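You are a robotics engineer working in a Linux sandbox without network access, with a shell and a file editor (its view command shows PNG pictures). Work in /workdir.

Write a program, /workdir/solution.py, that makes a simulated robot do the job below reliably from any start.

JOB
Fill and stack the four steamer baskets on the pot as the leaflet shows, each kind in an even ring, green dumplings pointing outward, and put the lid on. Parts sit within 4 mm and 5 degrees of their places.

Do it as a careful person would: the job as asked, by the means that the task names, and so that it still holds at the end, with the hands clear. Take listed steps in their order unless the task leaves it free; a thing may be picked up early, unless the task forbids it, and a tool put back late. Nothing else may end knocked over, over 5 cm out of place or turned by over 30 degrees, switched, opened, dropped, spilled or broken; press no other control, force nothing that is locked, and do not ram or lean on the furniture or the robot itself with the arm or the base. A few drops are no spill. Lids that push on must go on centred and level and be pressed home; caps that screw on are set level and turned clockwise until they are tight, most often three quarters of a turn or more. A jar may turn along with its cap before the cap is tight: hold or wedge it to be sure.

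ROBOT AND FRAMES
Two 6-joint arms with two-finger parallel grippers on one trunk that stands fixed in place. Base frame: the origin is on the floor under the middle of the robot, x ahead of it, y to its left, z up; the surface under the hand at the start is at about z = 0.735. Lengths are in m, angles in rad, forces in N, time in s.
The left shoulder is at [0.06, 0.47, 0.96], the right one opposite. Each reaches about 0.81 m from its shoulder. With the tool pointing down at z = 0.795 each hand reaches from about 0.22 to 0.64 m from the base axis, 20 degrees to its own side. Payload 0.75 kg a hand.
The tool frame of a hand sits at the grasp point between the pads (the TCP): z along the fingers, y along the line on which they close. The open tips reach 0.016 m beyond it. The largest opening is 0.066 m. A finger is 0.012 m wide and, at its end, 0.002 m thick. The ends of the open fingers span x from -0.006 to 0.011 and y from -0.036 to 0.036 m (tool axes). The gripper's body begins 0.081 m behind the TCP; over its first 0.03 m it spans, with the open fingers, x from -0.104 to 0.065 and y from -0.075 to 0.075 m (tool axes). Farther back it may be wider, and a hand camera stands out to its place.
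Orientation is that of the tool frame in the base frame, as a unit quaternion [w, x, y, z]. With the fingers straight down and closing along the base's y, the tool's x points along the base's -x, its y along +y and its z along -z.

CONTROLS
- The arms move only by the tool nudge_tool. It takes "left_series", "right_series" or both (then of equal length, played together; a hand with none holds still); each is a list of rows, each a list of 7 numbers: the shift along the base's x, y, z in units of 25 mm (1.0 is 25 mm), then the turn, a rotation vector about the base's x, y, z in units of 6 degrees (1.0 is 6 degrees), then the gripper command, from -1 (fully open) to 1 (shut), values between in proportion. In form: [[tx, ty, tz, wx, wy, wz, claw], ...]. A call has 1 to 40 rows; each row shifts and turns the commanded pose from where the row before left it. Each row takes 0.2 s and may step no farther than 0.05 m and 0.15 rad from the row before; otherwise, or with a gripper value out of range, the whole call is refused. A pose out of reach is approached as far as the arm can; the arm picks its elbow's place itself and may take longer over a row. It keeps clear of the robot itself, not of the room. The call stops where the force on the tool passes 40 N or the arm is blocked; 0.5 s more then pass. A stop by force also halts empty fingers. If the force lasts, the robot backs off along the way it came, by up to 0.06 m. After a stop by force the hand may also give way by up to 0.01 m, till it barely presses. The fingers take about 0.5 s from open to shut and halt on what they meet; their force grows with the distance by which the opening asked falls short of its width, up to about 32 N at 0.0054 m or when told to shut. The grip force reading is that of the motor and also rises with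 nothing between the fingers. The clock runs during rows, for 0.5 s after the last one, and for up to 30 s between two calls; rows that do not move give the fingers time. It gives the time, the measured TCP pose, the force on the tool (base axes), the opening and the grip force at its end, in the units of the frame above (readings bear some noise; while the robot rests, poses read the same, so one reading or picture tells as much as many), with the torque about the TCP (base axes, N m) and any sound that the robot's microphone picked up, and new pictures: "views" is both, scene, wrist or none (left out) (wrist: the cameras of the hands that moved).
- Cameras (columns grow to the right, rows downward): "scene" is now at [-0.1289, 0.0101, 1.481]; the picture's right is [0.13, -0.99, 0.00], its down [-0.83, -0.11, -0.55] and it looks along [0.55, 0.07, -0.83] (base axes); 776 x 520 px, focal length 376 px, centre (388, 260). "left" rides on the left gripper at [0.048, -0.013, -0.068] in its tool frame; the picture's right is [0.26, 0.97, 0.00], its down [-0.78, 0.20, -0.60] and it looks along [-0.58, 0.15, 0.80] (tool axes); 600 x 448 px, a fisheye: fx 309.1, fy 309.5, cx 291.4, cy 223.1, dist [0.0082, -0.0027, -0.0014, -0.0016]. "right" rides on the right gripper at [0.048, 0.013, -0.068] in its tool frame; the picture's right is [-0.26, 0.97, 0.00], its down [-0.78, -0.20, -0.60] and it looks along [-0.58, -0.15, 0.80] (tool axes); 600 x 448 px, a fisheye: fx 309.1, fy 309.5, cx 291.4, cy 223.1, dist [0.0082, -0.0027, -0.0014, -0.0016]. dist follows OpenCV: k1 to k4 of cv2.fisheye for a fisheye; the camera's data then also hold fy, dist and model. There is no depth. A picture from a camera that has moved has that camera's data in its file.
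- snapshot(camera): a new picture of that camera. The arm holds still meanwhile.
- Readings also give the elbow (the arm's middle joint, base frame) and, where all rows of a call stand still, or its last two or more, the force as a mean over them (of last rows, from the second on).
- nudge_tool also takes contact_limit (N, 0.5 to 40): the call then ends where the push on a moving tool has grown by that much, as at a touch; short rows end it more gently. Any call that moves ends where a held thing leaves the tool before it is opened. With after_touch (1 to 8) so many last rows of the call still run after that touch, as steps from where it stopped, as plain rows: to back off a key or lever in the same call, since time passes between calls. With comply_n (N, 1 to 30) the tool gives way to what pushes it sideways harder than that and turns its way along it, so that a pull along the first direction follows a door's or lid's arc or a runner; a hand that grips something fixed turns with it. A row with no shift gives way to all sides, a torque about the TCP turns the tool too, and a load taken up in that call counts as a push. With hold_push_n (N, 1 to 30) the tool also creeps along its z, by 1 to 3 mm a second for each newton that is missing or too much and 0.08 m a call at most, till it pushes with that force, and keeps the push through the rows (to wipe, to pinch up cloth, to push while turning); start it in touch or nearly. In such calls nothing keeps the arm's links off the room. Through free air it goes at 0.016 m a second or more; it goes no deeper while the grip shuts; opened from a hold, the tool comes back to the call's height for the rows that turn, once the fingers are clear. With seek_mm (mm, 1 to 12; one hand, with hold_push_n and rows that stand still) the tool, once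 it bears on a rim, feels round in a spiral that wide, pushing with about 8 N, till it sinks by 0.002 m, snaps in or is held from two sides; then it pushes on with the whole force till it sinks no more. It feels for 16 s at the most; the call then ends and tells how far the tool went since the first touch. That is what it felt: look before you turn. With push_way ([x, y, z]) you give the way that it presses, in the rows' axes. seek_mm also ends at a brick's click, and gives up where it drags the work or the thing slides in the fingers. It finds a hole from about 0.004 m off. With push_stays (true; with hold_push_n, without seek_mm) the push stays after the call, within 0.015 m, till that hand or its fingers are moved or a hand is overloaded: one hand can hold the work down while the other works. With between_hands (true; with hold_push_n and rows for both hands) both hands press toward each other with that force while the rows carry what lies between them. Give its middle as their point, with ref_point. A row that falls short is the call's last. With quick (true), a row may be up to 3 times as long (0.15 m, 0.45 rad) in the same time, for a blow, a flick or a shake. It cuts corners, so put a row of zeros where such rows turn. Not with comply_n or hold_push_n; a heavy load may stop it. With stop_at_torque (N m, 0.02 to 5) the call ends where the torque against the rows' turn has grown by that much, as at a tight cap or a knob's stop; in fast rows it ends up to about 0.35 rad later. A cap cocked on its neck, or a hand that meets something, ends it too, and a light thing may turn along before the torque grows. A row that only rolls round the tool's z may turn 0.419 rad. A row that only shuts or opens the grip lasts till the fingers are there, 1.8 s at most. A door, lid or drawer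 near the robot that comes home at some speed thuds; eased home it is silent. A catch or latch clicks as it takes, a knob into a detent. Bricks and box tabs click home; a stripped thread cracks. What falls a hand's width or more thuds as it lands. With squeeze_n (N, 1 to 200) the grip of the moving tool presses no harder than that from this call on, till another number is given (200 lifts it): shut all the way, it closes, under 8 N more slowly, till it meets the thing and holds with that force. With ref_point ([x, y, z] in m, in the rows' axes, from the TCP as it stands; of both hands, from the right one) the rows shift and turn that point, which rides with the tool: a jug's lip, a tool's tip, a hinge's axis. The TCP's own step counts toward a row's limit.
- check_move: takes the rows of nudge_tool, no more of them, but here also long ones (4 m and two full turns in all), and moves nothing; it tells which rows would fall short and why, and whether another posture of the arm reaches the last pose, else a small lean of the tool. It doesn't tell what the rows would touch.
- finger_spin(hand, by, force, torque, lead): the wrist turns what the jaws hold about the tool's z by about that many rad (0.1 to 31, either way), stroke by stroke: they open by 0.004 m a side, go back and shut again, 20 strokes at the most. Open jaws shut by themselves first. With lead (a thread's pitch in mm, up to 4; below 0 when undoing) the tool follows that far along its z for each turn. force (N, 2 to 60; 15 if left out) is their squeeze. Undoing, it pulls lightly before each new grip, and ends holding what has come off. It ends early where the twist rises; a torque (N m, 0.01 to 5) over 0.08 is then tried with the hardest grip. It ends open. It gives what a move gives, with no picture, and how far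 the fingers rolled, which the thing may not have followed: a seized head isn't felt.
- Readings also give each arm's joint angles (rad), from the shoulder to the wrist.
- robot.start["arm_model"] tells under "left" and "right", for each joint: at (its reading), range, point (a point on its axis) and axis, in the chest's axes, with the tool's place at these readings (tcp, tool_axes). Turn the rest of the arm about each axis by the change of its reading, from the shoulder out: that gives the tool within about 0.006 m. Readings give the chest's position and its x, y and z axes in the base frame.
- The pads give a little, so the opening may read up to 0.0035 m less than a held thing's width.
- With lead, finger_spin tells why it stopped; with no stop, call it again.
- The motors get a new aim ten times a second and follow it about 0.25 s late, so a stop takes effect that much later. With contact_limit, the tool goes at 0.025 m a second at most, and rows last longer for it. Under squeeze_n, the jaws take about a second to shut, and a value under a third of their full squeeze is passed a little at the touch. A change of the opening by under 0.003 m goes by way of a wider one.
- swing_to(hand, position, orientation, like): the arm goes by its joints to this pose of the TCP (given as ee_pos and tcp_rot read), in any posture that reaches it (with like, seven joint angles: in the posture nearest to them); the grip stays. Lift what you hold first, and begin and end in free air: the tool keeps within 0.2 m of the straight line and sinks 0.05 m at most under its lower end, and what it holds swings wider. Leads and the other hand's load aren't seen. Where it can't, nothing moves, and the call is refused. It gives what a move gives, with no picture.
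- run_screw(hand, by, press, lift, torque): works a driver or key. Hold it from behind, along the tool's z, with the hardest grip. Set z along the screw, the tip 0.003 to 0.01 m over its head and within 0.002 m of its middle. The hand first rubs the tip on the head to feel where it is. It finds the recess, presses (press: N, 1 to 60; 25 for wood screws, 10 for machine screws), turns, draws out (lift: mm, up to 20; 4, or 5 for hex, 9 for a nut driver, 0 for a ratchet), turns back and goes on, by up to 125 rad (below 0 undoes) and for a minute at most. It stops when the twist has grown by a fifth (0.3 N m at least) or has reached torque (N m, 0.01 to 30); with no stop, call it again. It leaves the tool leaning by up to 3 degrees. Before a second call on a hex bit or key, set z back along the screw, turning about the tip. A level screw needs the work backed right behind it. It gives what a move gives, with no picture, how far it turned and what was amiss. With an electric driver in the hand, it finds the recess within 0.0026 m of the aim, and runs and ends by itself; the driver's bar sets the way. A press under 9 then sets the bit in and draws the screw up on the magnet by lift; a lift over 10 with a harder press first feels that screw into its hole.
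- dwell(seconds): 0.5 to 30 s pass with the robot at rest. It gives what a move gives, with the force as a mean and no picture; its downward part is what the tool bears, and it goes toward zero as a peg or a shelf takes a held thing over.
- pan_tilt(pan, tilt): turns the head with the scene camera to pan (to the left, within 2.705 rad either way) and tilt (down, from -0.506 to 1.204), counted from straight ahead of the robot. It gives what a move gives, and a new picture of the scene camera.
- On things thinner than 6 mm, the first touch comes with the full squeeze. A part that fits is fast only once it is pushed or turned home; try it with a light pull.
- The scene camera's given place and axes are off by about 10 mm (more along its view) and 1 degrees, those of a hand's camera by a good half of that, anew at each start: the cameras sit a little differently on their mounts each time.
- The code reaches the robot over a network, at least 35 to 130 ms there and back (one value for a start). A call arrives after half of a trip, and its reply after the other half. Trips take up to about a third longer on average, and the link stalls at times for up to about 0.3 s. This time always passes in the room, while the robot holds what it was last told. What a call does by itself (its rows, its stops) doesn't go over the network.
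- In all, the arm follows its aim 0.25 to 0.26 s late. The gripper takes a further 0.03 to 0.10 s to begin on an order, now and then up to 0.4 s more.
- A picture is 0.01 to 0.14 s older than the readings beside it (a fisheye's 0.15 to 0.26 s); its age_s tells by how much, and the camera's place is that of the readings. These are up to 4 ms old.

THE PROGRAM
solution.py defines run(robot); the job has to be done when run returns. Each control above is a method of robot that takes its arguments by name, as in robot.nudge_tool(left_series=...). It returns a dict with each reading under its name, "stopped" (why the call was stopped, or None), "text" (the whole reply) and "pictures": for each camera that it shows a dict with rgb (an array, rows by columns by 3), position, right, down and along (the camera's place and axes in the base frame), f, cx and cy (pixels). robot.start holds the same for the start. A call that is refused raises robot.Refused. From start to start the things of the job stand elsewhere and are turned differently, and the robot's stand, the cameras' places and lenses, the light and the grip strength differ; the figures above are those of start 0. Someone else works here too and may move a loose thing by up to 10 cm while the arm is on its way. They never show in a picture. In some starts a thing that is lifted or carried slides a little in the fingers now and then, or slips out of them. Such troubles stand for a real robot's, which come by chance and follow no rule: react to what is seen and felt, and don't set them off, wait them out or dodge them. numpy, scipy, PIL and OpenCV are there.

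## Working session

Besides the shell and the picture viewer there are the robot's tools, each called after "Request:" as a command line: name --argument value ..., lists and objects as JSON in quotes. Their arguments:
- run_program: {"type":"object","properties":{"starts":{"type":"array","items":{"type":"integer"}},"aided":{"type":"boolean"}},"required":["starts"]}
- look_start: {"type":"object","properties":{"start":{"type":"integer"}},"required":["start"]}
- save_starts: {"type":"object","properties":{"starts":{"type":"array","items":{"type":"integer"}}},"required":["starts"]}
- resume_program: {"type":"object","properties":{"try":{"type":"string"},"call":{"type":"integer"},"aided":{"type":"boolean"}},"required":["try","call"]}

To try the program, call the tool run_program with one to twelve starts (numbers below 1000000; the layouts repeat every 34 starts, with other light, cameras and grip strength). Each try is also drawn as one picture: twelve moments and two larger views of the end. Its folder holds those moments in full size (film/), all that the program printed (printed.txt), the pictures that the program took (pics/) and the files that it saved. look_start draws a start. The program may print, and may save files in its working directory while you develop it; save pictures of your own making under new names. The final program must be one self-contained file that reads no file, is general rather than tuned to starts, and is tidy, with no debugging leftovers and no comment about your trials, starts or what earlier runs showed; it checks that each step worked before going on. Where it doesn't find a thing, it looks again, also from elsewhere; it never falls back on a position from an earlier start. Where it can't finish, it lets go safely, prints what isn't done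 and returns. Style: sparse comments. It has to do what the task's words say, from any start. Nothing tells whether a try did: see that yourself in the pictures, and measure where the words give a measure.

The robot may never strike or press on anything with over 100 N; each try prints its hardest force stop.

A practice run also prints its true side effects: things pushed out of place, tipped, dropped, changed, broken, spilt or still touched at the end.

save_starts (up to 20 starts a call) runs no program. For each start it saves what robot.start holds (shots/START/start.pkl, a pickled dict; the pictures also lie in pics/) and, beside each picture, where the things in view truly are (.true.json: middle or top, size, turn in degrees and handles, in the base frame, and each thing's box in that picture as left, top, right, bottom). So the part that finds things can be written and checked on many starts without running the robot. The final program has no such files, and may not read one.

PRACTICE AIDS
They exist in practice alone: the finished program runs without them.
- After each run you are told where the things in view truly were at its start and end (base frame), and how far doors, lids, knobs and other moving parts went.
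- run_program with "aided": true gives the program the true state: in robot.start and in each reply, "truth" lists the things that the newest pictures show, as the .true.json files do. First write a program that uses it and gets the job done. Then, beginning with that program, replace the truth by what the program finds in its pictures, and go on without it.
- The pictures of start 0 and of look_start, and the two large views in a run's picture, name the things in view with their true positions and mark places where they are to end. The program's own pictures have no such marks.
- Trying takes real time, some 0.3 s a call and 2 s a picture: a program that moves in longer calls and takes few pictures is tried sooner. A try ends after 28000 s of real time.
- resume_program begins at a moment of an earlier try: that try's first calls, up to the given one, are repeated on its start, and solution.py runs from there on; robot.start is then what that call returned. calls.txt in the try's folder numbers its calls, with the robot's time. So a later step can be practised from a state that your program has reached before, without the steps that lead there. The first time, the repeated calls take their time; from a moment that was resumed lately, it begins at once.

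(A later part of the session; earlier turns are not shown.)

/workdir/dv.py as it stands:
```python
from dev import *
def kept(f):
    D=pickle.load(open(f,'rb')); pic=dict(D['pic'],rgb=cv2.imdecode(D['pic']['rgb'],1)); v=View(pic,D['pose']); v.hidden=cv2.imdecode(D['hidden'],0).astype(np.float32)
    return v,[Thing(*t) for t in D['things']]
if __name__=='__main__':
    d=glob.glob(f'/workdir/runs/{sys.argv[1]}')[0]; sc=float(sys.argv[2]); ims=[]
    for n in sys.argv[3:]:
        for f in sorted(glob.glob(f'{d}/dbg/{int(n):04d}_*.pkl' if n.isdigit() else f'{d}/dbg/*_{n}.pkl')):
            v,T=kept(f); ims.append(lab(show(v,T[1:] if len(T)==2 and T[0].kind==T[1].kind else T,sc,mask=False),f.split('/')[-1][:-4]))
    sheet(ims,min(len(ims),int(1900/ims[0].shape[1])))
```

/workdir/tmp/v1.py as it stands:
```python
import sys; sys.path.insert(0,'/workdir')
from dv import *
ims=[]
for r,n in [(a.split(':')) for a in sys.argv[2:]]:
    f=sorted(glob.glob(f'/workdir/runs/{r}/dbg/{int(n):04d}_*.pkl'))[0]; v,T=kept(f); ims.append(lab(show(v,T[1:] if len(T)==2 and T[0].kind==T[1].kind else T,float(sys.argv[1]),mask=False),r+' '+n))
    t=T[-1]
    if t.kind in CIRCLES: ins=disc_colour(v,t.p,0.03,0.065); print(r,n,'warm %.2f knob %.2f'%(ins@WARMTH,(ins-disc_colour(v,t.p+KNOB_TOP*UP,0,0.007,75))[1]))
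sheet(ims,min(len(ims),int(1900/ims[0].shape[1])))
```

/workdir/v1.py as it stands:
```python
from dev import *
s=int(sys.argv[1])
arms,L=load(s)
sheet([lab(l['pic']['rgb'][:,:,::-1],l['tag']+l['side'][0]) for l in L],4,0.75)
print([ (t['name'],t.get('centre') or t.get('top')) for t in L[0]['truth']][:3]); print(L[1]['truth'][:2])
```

View /workdir/tmp/a.png

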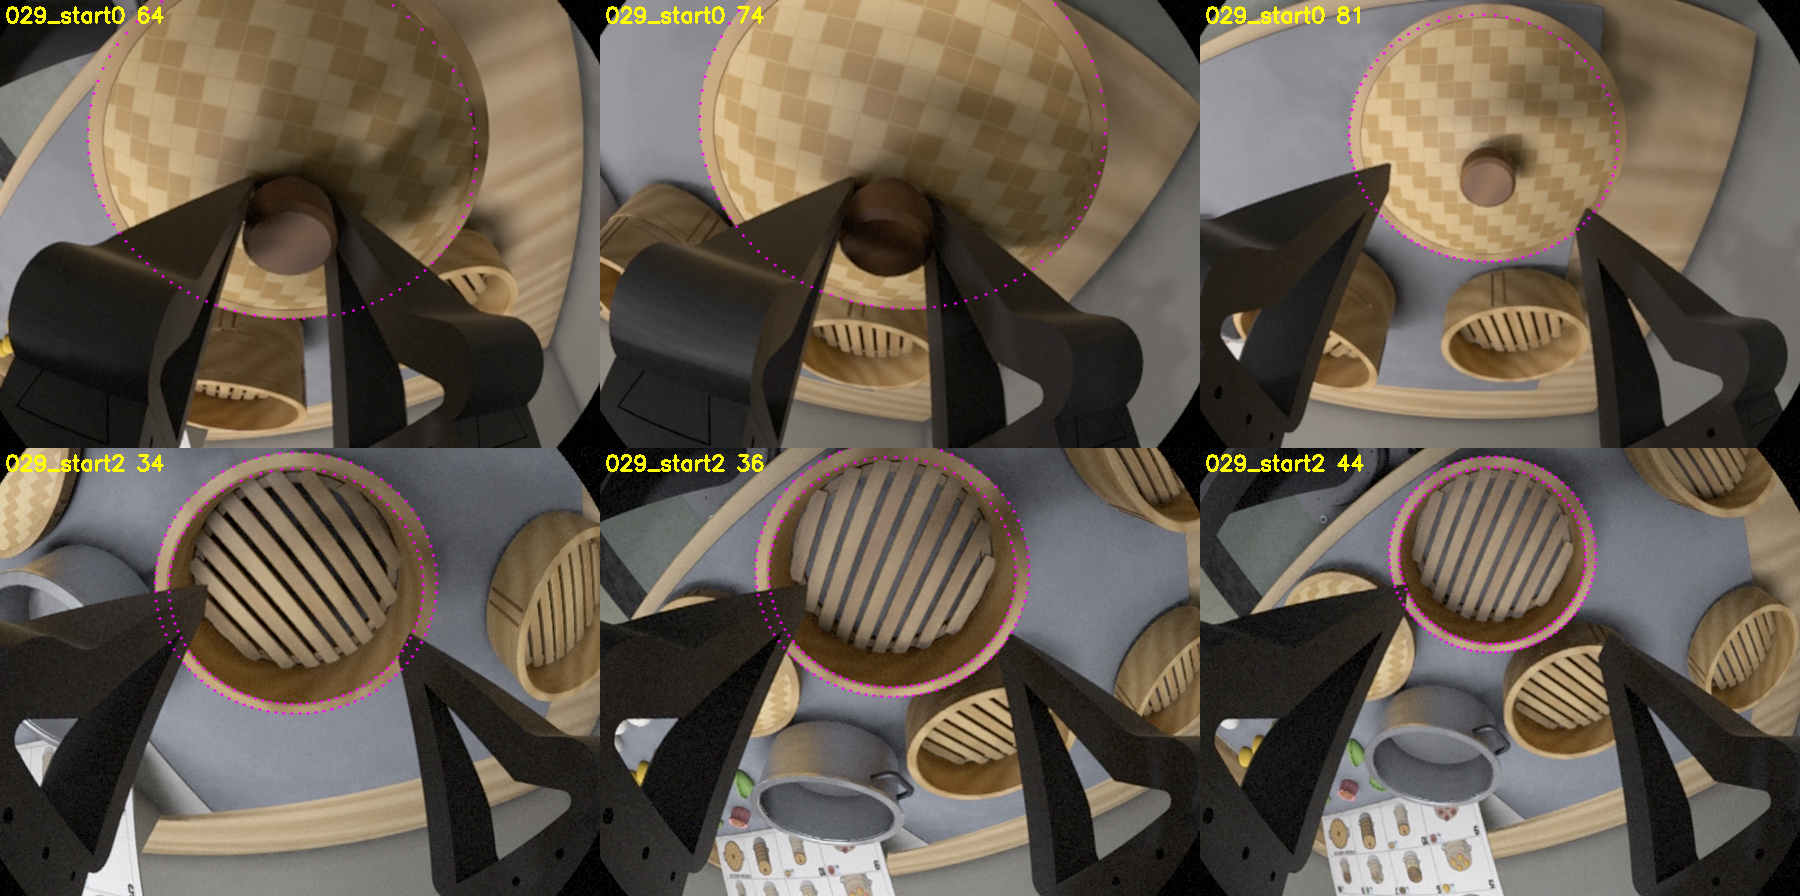

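```bash
cd /workdir; f(){ sed -n "$2" runs/$1/trace.txt | sed 's/  */ /g; s/q4,5,6//' | cut -c1-150; }; f 029_start9 '/put_vessel/,$p' | head -32; echo; f 029_start24 '/==== 1/,$p' | head -52 | grep -v "look_down_on\|-> basket"
```

```text
 101 c43 put_vessel basket(554.0 304.0 802.2 y20.8 t0.2) ..
 104 c44 mv l n3 to 517.8 371.1 862.4 err[-1.4 0.4 -1.6] rot0.3 F[-7 2 -0] w6.2 [-0.1 1.1 0.7] calls1
 104 c45 check_hold l v45
 104 c45 fit v45 basket q0.81 s0.09 d[3.2 3.3 1.4] t1.8
 104 c45 fit v45 basket q0.93 s0.08 d[4.2 4.4 1.5] t2.7
 104 c45 -> -3.6 -74.4 -11.4 rot[-1.7 -2.0 -4.9] was 2.2 -76.2 -9.9
 108 c48 mv l n2 to 519.0 369.4 846.8 err[0.1 -0.1 -0.3] rot0.3 F[-2 -0 -1] w6.2 [-0.0 1.1 0.6] calls3
 110 c49 mv l n1 to 519.0 369.4 835.8 err[3.0 -1.0 5.1] rot0.9 F[-3 1 9] w6.2 [-0.0 1.0 0.6] calls1
 110 c49 EXC Mishap("the basket doesn't go home")
 110 c49 EXC Mishap("the basket doesn't go home")
 110 c49 recover 
 114 c51 mv l n1 to 521.9 368.4 900.8 err[-1.2 0.3 -7.5] rot1.2 F[4 -1 -5] w6.2 [-0.0 1.2 0.6] calls1
 118 c53 mv l n1 to 330.0 560.0 1100.0 err[-0.3 1.5 6.9] rot1.0 F[1 -0 -5] w6.2 [-0.1 1.7 -0.4] calls1
 118 c53 move_vessel basket(376.3 304.7 802.4 y-53.3 t0.3) basket(554.0 304.0 802.2 y20.8 t0.2)
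 118 c54 fit v54 basket q0.97 s1.00 d[-1.1 0.2 -0.5] t0.3
 118 c54 put_vessel basket(554.0 304.0 802.2 y20.8 t0.3) ..
 121 c55 mv l n1 to 519.0 369.4 858.8 err[0.1 -0.0 -5.4] rot0.5 F[-6 2 -1] w6.2 [-0.0 1.1 0.6] calls1
 121 c56 check_hold l v56
 121 c56 fit v56 basket q0.93 s0.08 d[-0.2 -0.2 0.1] t0.2
 121 c56 fit v56 basket q0.90 s0.08 d[-0.3 -0.3 -0.7] t2.1
 121 c56 -> -3.3 -74.5 -11.4 rot[-1.9 -2.4 -5.1] was 2.2 -76.2 -9.9
 124 c58 mv l n2 to 519.3 369.6 846.5 err[-0.0 -0.4 0.6] rot0.4 F[1 -1 -1] w6.2 [-0.0 1.1 0.6] calls2
 126 c59 mv l n1 to 519.3 369.6 835.5 err[1.8 0.1 5.3] rot0.9 F[-2 2 12] w6.2 [-0.0 1.0 0.6] calls1
 126 c59 EXC Mishap("the basket doesn't go home")
 126 c59 EXC Mishap("the basket doesn't go home")
 126 c59 recover 
 129 c61 mv l n1 to 521.1 369.7 900.8 err[-2.8 -0.6 -7.7] rot1.0 F[-1 -1 -5] w6.2 [-0.0 1.2 0.6] calls1
 133 c63 mv l n1 to 330.0 560.0 1100.0 err[1.2 -0.5 6.8] rot0.9 F[1 -0 -4] w6.2 [-0.0 1.7 -0.4] calls1
 133 c63 move_vessel basket(376.3 304.7 802.4 y-53.3 t0.3) basket(554.0 304.0 802.2 y20.8 t0.3)
 133 c64 fit v64 basket q0.97 s1.00 d[-4.1 -0.5 -0.4] t0.3
 133 c64 put_vessel basket(554.0 304.0 802.2 y20.8 t0.3) ..
 137 c65 mv l n1 to 519.3 369.6 858.5 err[-0.6 1.2 -4.2] rot0.8 F[-7 0 -1] w6.2 [-0.0 1.1 0.5] calls1

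 82 c32 ==== 1 bringing the pot within reach
 82 c32 move_vessel basket(384.3 218.9 802.2 y-52.0 t0.0) basket(665.8 242.6 802.4 y94.9 t0.1)
 88 c33 mv l n1 to 588.9 269.6 892.4 err[-1.0 -0.8 -6.1] rot0.3 F[-10 4 -1] w66.0 [0.0 1.5 0.1] calls1
 88 c34 fit v34 basket q0.92 s0.80 d[0.6 0.3 -0.9] t0.2
 88 c34 pick_vessel basket(384.3 218.9 802.2 y-52.0 t0.0) 666.4 242.8 849.6 ..
 90 c35 mv l n1 to 367.0 228.9 892.2 err[0.8 0.3 0.2] rot0.2 F[5 -4 -1] w66.0 [0.0 1.1 0.1] calls1
 90 c36 fit v36 basket q0.95 s0.71 d[0.4 -0.0 -0.6] t0.1
 94 c37 mv l n1 to 330.0 560.0 1100.0 err[-0.2 -0.3 3.2] rot0.4 F[-3 -1 -3] w66.0 [0.0 1.7 -0.4] calls1
 94 c38 fit v38 basket q0.98 s1.00 d[0.0 -0.2 0.2] t0.2
 98 c39 mv l n1 to 374.3 236.0 892.4 err[0.7 -0.9 -2.4] rot0.2 F[-4 3 2] w66.0 [0.0 1.1 -0.4] calls1
 98 c40 fit v40 basket q0.84 s0.70 d[0.3 -0.2 -1.0] t0.1
 100 c41 mv l n1 to 315.2 187.7 841.5 err[-2.1 0.4 -1.6] rot0.3 F[0 -0 2] w28.1 [0.0 0.9 -0.4] calls1
 100 c42 fit v42 basket q0.94 s0.62 d[-0.0 -0.3 1.0] t0.2
 105 c46 mv l n2 to 315.1 187.5 792.6 err[-0.2 0.1 0.4] rot0.3 F[-1 0 -1] w28.1 [0.0 0.8 -0.4] calls4
 105 c46 take l basket(384.6 218.3 802.4 y-52.6 t0.1)
 107 c47 -> width 6.9 force 32.9
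 109 c48 mv l n1 to 315.1 187.5 822.6 err[1.3 -2.1 -0.1] rot0.4 F[1 -1 -5] w6.9 [0.0 0.9 -0.4] calls1
 109 c48 put_vessel basket(666.4 242.8 801.6 y94.7 t0.2) ..
 112 c49 mv l n3 to 592.3 260.8 862.0 err[-1.1 1.9 -3.8] rot0.3 F[-11 4 -1] w6.3 [0.0 1.5 -1.5] calls1
 112 c50 check_hold l v50
 112 c50 fit v50 basket q0.74 s0.15 d[-0.7 -4.1 -1.6] t1.3
 112 c50 fit v50 basket q0.41 s0.42 d[-7.4 -23.4 -6.4] t32.1
 112 c50 -> -1.8 76.6 -8.0 rot[-1.2 0.8 6.6] was 2.3 76.2 -9.6
 112 c50 EXC Mishap('there is no way to put the basket down')
 112 c50 EXC Mishap('there is no way to put the basket down')
 112 c50 recover 
 115 c52 mv l n1 to 580.0 267.1 918.2 err[0.3 -0.0 -4.4] rot0.9 F[10 -3 -2] w6.3 [0.0 1.6 -1.5] calls1
 120 c54 mv l n1 to 330.0 560.0 1100.0 err[5.0 -45.9 10.3] rot12.2 F[-3 -26 -7] w12.5 [0.1 1.7 -0.4] calls1
 120 c54 move_vessel basket(384.6 218.3 802.4 y-52.6 t0.1) basket(666.4 242.8 801.6 y94.7 t0.2)
 120 c55 fit v55 basket q0.93 s1.00 d[0.2 -0.1 -0.4] t0.1
 120 c55 put_vessel basket(666.4 242.8 801.6 y94.7 t0.1) ..
 120 c55 EXC Mishap('there is no way to put the basket down')
 120 c55 EXC Mishap('there is no way to put the basket down')
 120 c55 recover 
 123 c57 !! stopped in row 6 (left hand): the held thing left the tool; the commanded pose is now the measured one | 
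 123 c57 mv l n1 to 335.0 514.2 1170.6 err[-5.3 44.2 -0.1] rot12.7 F[-0 0 0] w0.0 [0.0 1.9 -0.3] calls1
 123 c57 EXC Mishap('the left arm was stopped in row 6 (left hand): the held thing left the tool; the commanded pose is now the measured one')
 123 c57 recover 
 124 c58 mv l n1 to 329.6 558.4 1230.5 err[0.0 0.0 -60.0] rot0.0 F[0 0 0] w0.0 [0.0 1.9 -0.3] calls0
 124 c58 EXC Mishap("a pose is out of the left arm's reach")
 124 c58 recover 
 125 c59 mv l n1 to 329.7 558.4 1230.5 err[0.0 0.0 -60.0] rot0.0 F[-0 0 -0] w0.0 [0.0 1.9 -0.3] calls0
 125 c59 EXC Mishap("a pose is out of the left arm's reach")
 125 c59 Traceback (most recent call last):
 File "solution.py", line 1735, in run
 step()
 ~~~~^^
 File "solution.py", line 1557, in make_room
```

```bash
cd /workdir; f(){ sed -n "$2" runs/$1/trace.txt | sed 's/  */ /g; s/q4,5,6//' | cut -c1-150; }; f 029_start20 '/==== 4/,$p' | grep -v "look_down_on" | tail -n +20 | head -42
```

```text
 389 c215 mv l n1 to 517.2 346.3 950.0 err[0.5 -2.7 -3.3] rot0.9 F[-8 2 -1] w66.0 [0.1 1.4 -0.2] calls1
 389 c216 fit v216 basket q0.18 s0.79 d[-1.9 -1.6 4.2] t3.6
 389 c216 fit v216 basket q0.18 s0.78 d[0.5 -2.2 2.8] t3.3
 393 c217 mv l n1 to 330.0 560.0 1100.0 err[-0.4 0.4 3.9] rot0.9 F[1 0 -3] w66.0 [0.0 1.7 -0.3] calls1
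 393 c218 fit v218 basket q0.65 s1.00 d[0.4 0.3 -0.4] t4.5
 393 c218 fit v218 basket q0.66 s1.00 d[5.9 2.1 -5.3] t4.2
 393 c218 EXC Mishap("the basket isn't in sight")
 393 c218 EXC Mishap("the basket isn't in sight")
 393 c218 recover 
 394 c220 move_vessel basket(603.7 364.0 802.0 y21.2 t0.4) basket(534.9 336.6 859.6 y-91.5 t4.5) -1.597
 394 c220 pick_vessel basket(603.7 364.0 802.0 y21.2 t0.4) 534.9 336.6 907.6 [-1.597]
 398 c221 mv l n1 to 586.4 374.0 892.0 err[-0.7 0.6 -5.7] rot0.7 F[-9 1 0] w66.0 [0.1 1.4 -0.3] calls1
 398 c222 fit v222 basket q0.95 s0.79 d[-3.6 -1.4 -0.3] t0.5
 398 c222 -> basket(600.1 362.6 801.7 y21.2 t0.5)
 401 c223 mv l n3 to 632.9 431.6 841.1 err[5.3 0.3 -2.0] rot0.3 F[-2 1 0] w30.0 [0.1 1.4 -0.4] calls1
 401 c224 fit v224 basket q0.89 s0.21 d[-0.2 0.8 -0.1] t0.5
 405 c226 mv l n2 to 632.4 432.0 791.0 err[-0.2 -0.1 -0.6] rot0.6 F[1 -1 -0] w33.1 [0.1 1.3 -0.4] calls2
 405 c226 take l basket(599.9 363.4 801.6 y21.2 t0.5)
 406 c227 -> width 6.2 force 33.1
 408 c228 mv l n1 to 632.4 432.0 821.0 err[-2.4 0.6 -10.1] rot0.9 F[4 0 -5] w6.2 [0.1 1.3 -0.4] calls1
 408 c228 put_vessel basket(534.9 336.6 859.6 y-91.5 t4.5) [-1.597]
 414 c229 mv l n3 to 585.1 280.1 921.3 err[3.0 -0.9 7.3] rot1.2 F[-8 2 -3] w6.2 [0.1 1.6 -2.0] calls1
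 414 c230 check_hold l v230
 414 c230 fit v230 basket q0.82 s0.06 d[-1.3 1.1 -1.1] t1.8
 414 c230 fit v230 basket q0.31 s0.32 d[-28.3 -40.7 -1.4] t30.5
 414 c230 -> 1.8 -77.2 -7.2 rot[1.0 -0.4 1.2] was 2.0 -75.5 -8.3
 418 c233 mv l n2 to 587.7 280.1 911.7 err[-0.3 -0.5 -0.5] rot0.5 F[12 -5 3] w6.5 [0.1 1.5 -2.0] calls3
 420 c234 mv l n1 to 587.7 280.1 900.7 err[1.2 -0.1 6.4] rot0.6 F[-5 1 1] w6.7 [0.1 1.5 -2.0] calls1
 420 c234 EXC Mishap("the basket doesn't go home")
 420 c234 EXC Mishap("the basket doesn't go home")
 420 c234 recover 
 423 c236 mv l n1 to 578.0 283.9 967.1 err[0.6 -0.5 0.4] rot0.4 F[14 -4 1] w6.2 [0.1 1.6 -2.0] calls1
 429 c238 mv l n1 to 330.0 560.0 1100.0 err[-0.8 0.1 10.8] rot1.6 F[5 1 1] w6.2 [0.0 1.7 -0.3] calls1
 429 c238 move_vessel basket(599.9 363.4 801.6 y21.2 t0.5) basket(534.9 336.6 859.6 y-91.5 t4.5) -1.597
 429 c239 fit v239 basket q0.11 s1.00 d[3.7 2.1 0.0] t4.5
 429 c239 fit v239 basket q0.09 s1.00 d[-3.4 -4.2 0.4] t2.1
 429 c239 put_vessel basket(534.9 336.6 859.6 y-91.5 t4.5) [-1.597]
 434 c240 mv l n1 to 587.7 280.1 923.7 err[-1.5 0.4 -9.3] rot1.5 F[-10 4 -3] w6.2 [0.0 1.5 -2.0] calls1
 434 c241 check_hold l v241
 434 c241 fit v241 basket q0.82 s0.06 d[-6.6 1.6 0.7] t1.5
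 434 c241 fit v241 basket q0.39 s0.27 d[-21.2 -40.9 -4.8] t23.8
 434 c241 -> -1.7 -83.0 -7.9 rot[0.4 0.0 3.5] was 2.0 -75.5 -8.3
```

```bash
cd /workdir; python3 tmp/v1.py 1 029_start9:45 029_start24:50 029_start20:230 029_start24:55 029_start24:38 ; cp tmp/a.png tmp/b.png; sed -n '/==== 4/,$p' runs/029_start20/trace.txt | sed 's/  */ /g; s/q4,5,6//' | cut -c1-150 | head -14; ls runs/029_start24/film
```

```text
029_start9 45 warm 0.57 knob nan
029_start24 50 warm 0.81 knob nan
029_start20 230 warm 0.67 knob nan
029_start24 55 warm 0.76 knob 0.14
029_start24 38 warm 0.64 knob -0.16
 368 c202 ==== 4 the basket for the cones
 368 c202 move_vessel basket(603.7 364.0 802.0 y21.2 t0.4) basket(422.4 359.0 871.2 y-91.6 t0.5) -1.597
 368 c202 look_down_on basket(422.4 359.0 871.2 y-91.6 t0.5)
 369 c203 mv l n1 to 412.4 376.4 961.2 err[-0.5 -0.4 -0.4] rot0.0 F[1 0 -2] w66.0 [0.0 1.2 -0.8] calls1
 369 c204 fit v204 basket q0.95 s0.83 d[-0.1 0.1 -0.3] t0.4
 372 c205 mv l n1 to 330.0 560.0 1100.0 err[-0.2 0.7 3.9] rot0.6 F[-1 -1 -3] w66.0 [0.1 1.7 -0.3] calls1
 372 c206 fit v206 basket q0.95 s1.00 d[-0.8 -1.2 0.3] t0.3
 372 c206 fit v206 basket q0.66 s1.00 d[0.8 0.3 -0.7] t4.5
 376 c207 mv l n1 to 516.0 345.8 951.1 err[-2.0 0.1 -5.7] rot0.7 F[-6 2 -1] w66.0 [0.0 1.3 -0.3] calls1
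 376 c208 fit v208 basket q0.16 s0.80 d[-0.7 -0.7 2.4] t3.8
 376 c208 fit v208 basket q0.20 s0.79 d[0.4 -4.8 6.6] t7.3
 379 c209 mv l n1 to 330.0 560.0 1100.0 err[0.2 1.3 4.2] rot0.7 F[-0 0 -3] w66.0 [0.0 1.7 -0.3] calls1
 379 c210 fit v210 basket q0.65 s1.00 d[0.4 0.2 -0.5] t4.6
 379 c210 fit v210 basket q0.64 s1.00 d[2.4 1.0 -2.4] t4.6
00_0s.png
01_8s.png
02_14s.png
03_28s.png
04_44s.png
05_57s.png
06_63s.png
07_88s.png
08_94s.png
09_107s.png
10_120s.png
11_125s.png
```

View /workdir/tmp/b.png

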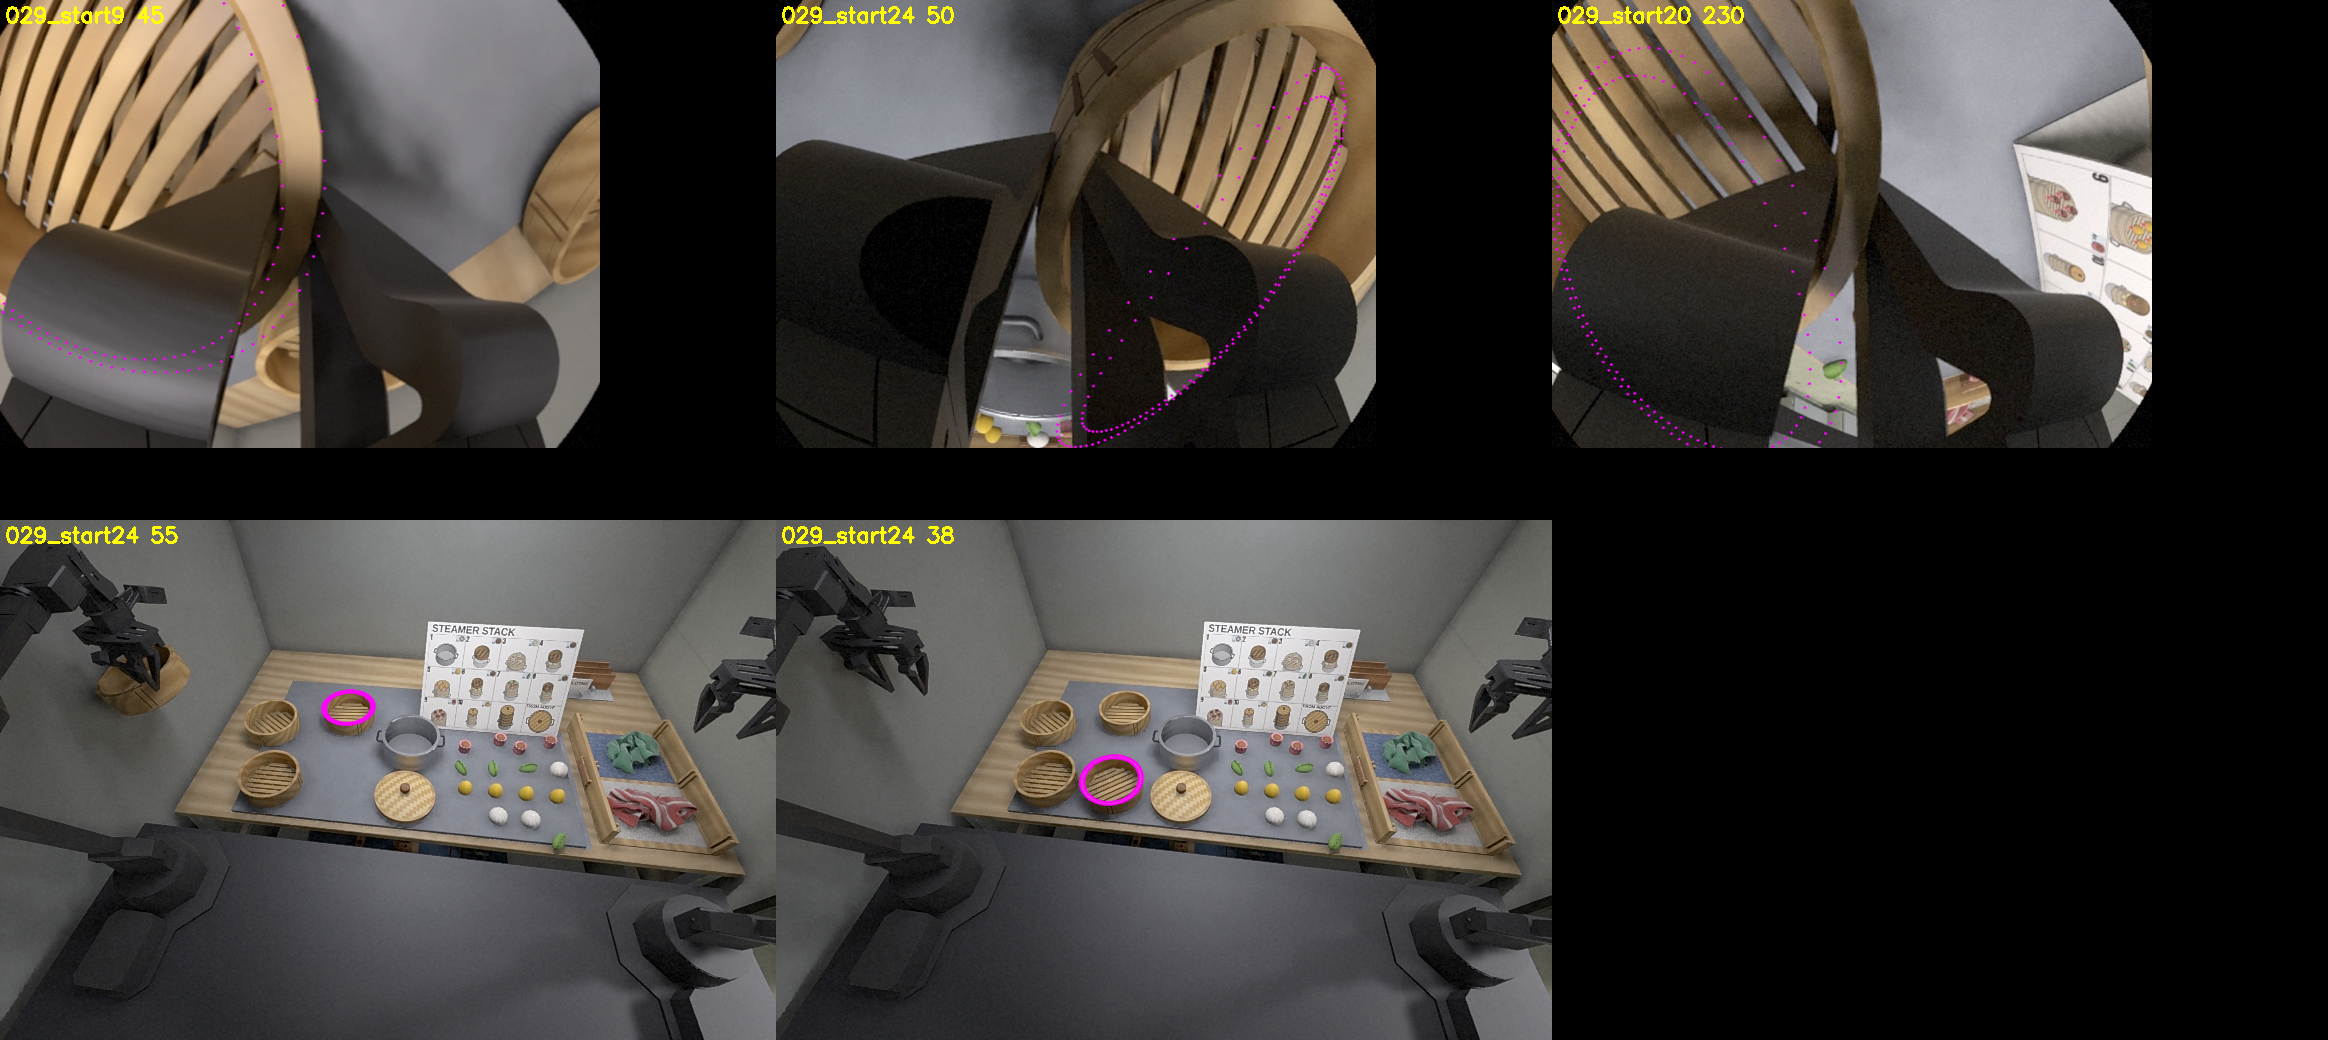

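View /workdir/runs/029_start24/film.png

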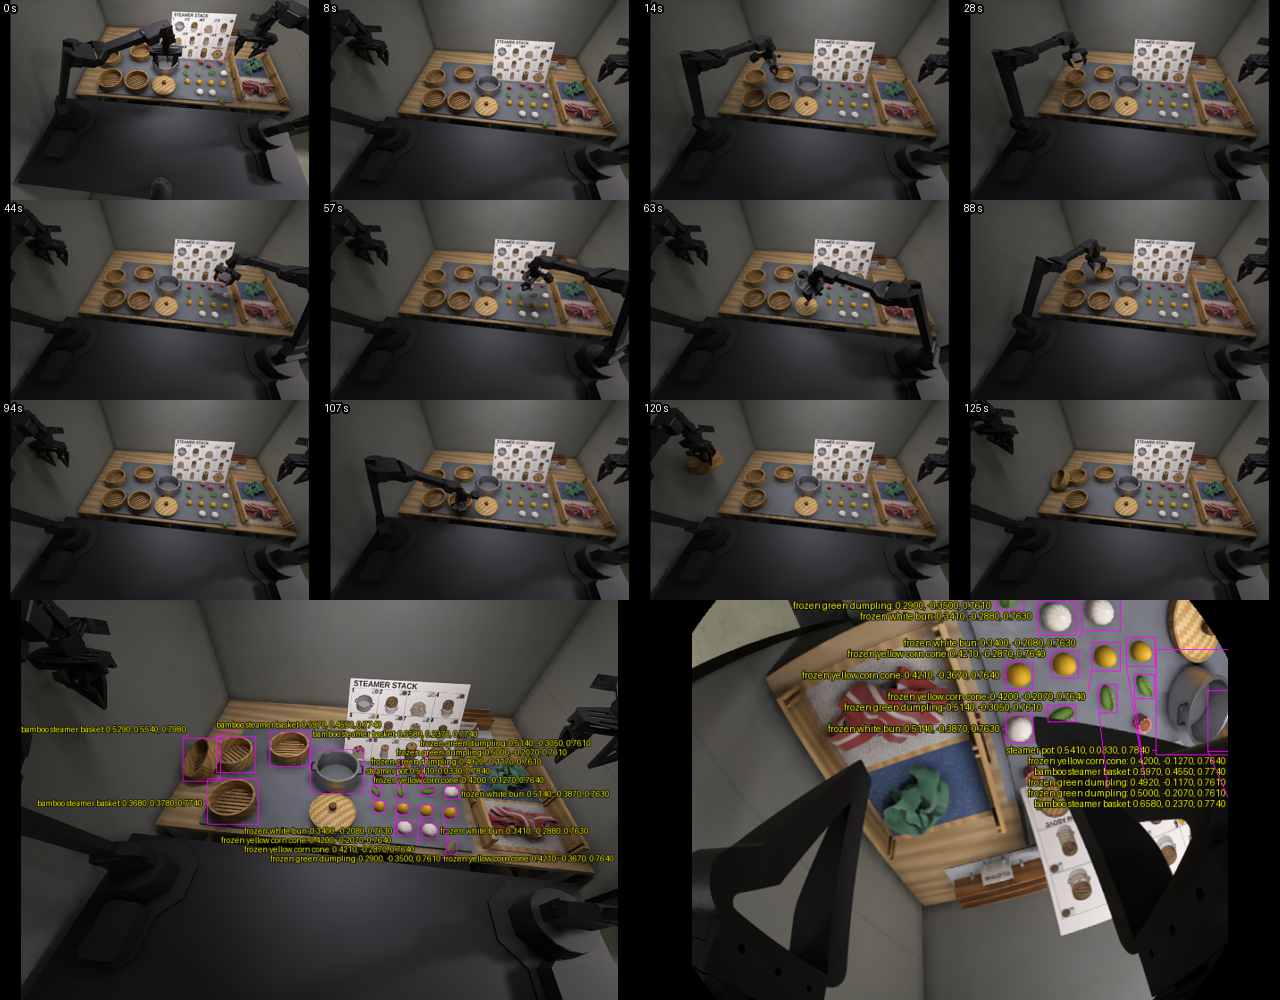

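```bash
cd /workdir; wc -l src/*.py; cat build.py; cat src/a_geom.py
```

```text
   64 src/a_geom.py
  476 src/b_vision.py
  255 src/c_arm.py
   73 src/d_calibrate.py
  116 src/e_room.py
  656 src/f_job.py
   97 src/t_debug.py
   21 src/t_survey.py
 1758 total
import sys,glob,pickle
src=''.join(open(f).read() for f in sorted(glob.glob('/workdir/src/[a-s]_*.py')))
if sys.argv[1:]!=['final']:
    cfg={}
    for a in sys.argv[1:]:
        k,v=a.split('=')
        if k=='resume':
            r,n=v.split(':'); d=glob.glob(f'/workdir/runs/{r}')[0]; cfg[k]=pickle.load(open(f'{d}/state{n}.pkl','rb')); print('try',d.split('/')[-1],'call',cfg[k][1])
        else: cfg[k]=eval(v)
    src+='\nCONFIG = %r\n'%cfg+open('/workdir/src/t_debug.py').read()
open('/workdir/solution.py','w').write(src); compile(src,'s','exec')
"""Fills and stacks four steamer baskets on their pot and puts the lid on."""
from dataclasses import dataclass, field

import cv2
import numpy as np
from scipy.optimize import least_squares
from scipy.spatial.transform import Rotation

UP = np.array([0.0, 0.0, 1.0])
MAT = 0.747
OPEN = 0.066


class Mishap(Exception):
    """A step didn't work and may be tried again."""


class GiveUp(Exception):
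    pass


# ---------------------------------------------------------------- geometry

def turn(vector):
    return cv2.Rodrigues(np.array(vector, float))[0]


def rotvec(matrix):
    return Rotation.from_matrix(matrix).as_rotvec()


def wrap(angle, period=2 * np.pi):
    return (angle + period / 2) % period - period / 2


def unit(v):
    return v / (np.linalg.norm(v, axis=-1, keepdims=True) + 1e-12)


def way(angle):
    return np.stack([np.cos(angle), np.sin(angle), np.zeros_like(angle)], -1)


def bearing(v):
    return np.arctan2(v[1], v[0])


def apart(a, b):
    return np.hypot(a[0] - b[0], a[1] - b[1])


def at_height(p, z):
    return np.array([p[0], p[1], z])


def compass(count):
    return way(np.arange(count) * 2 * np.pi / count)


def facing(yaw, lean=0.0):
    """Fingers down and the camera looking along yaw; lean swings the tips that way."""
    return turn(yaw * UP) @ turn([0, -lean, 0]) @ np.diag([-1.0, 1.0, -1.0])
```

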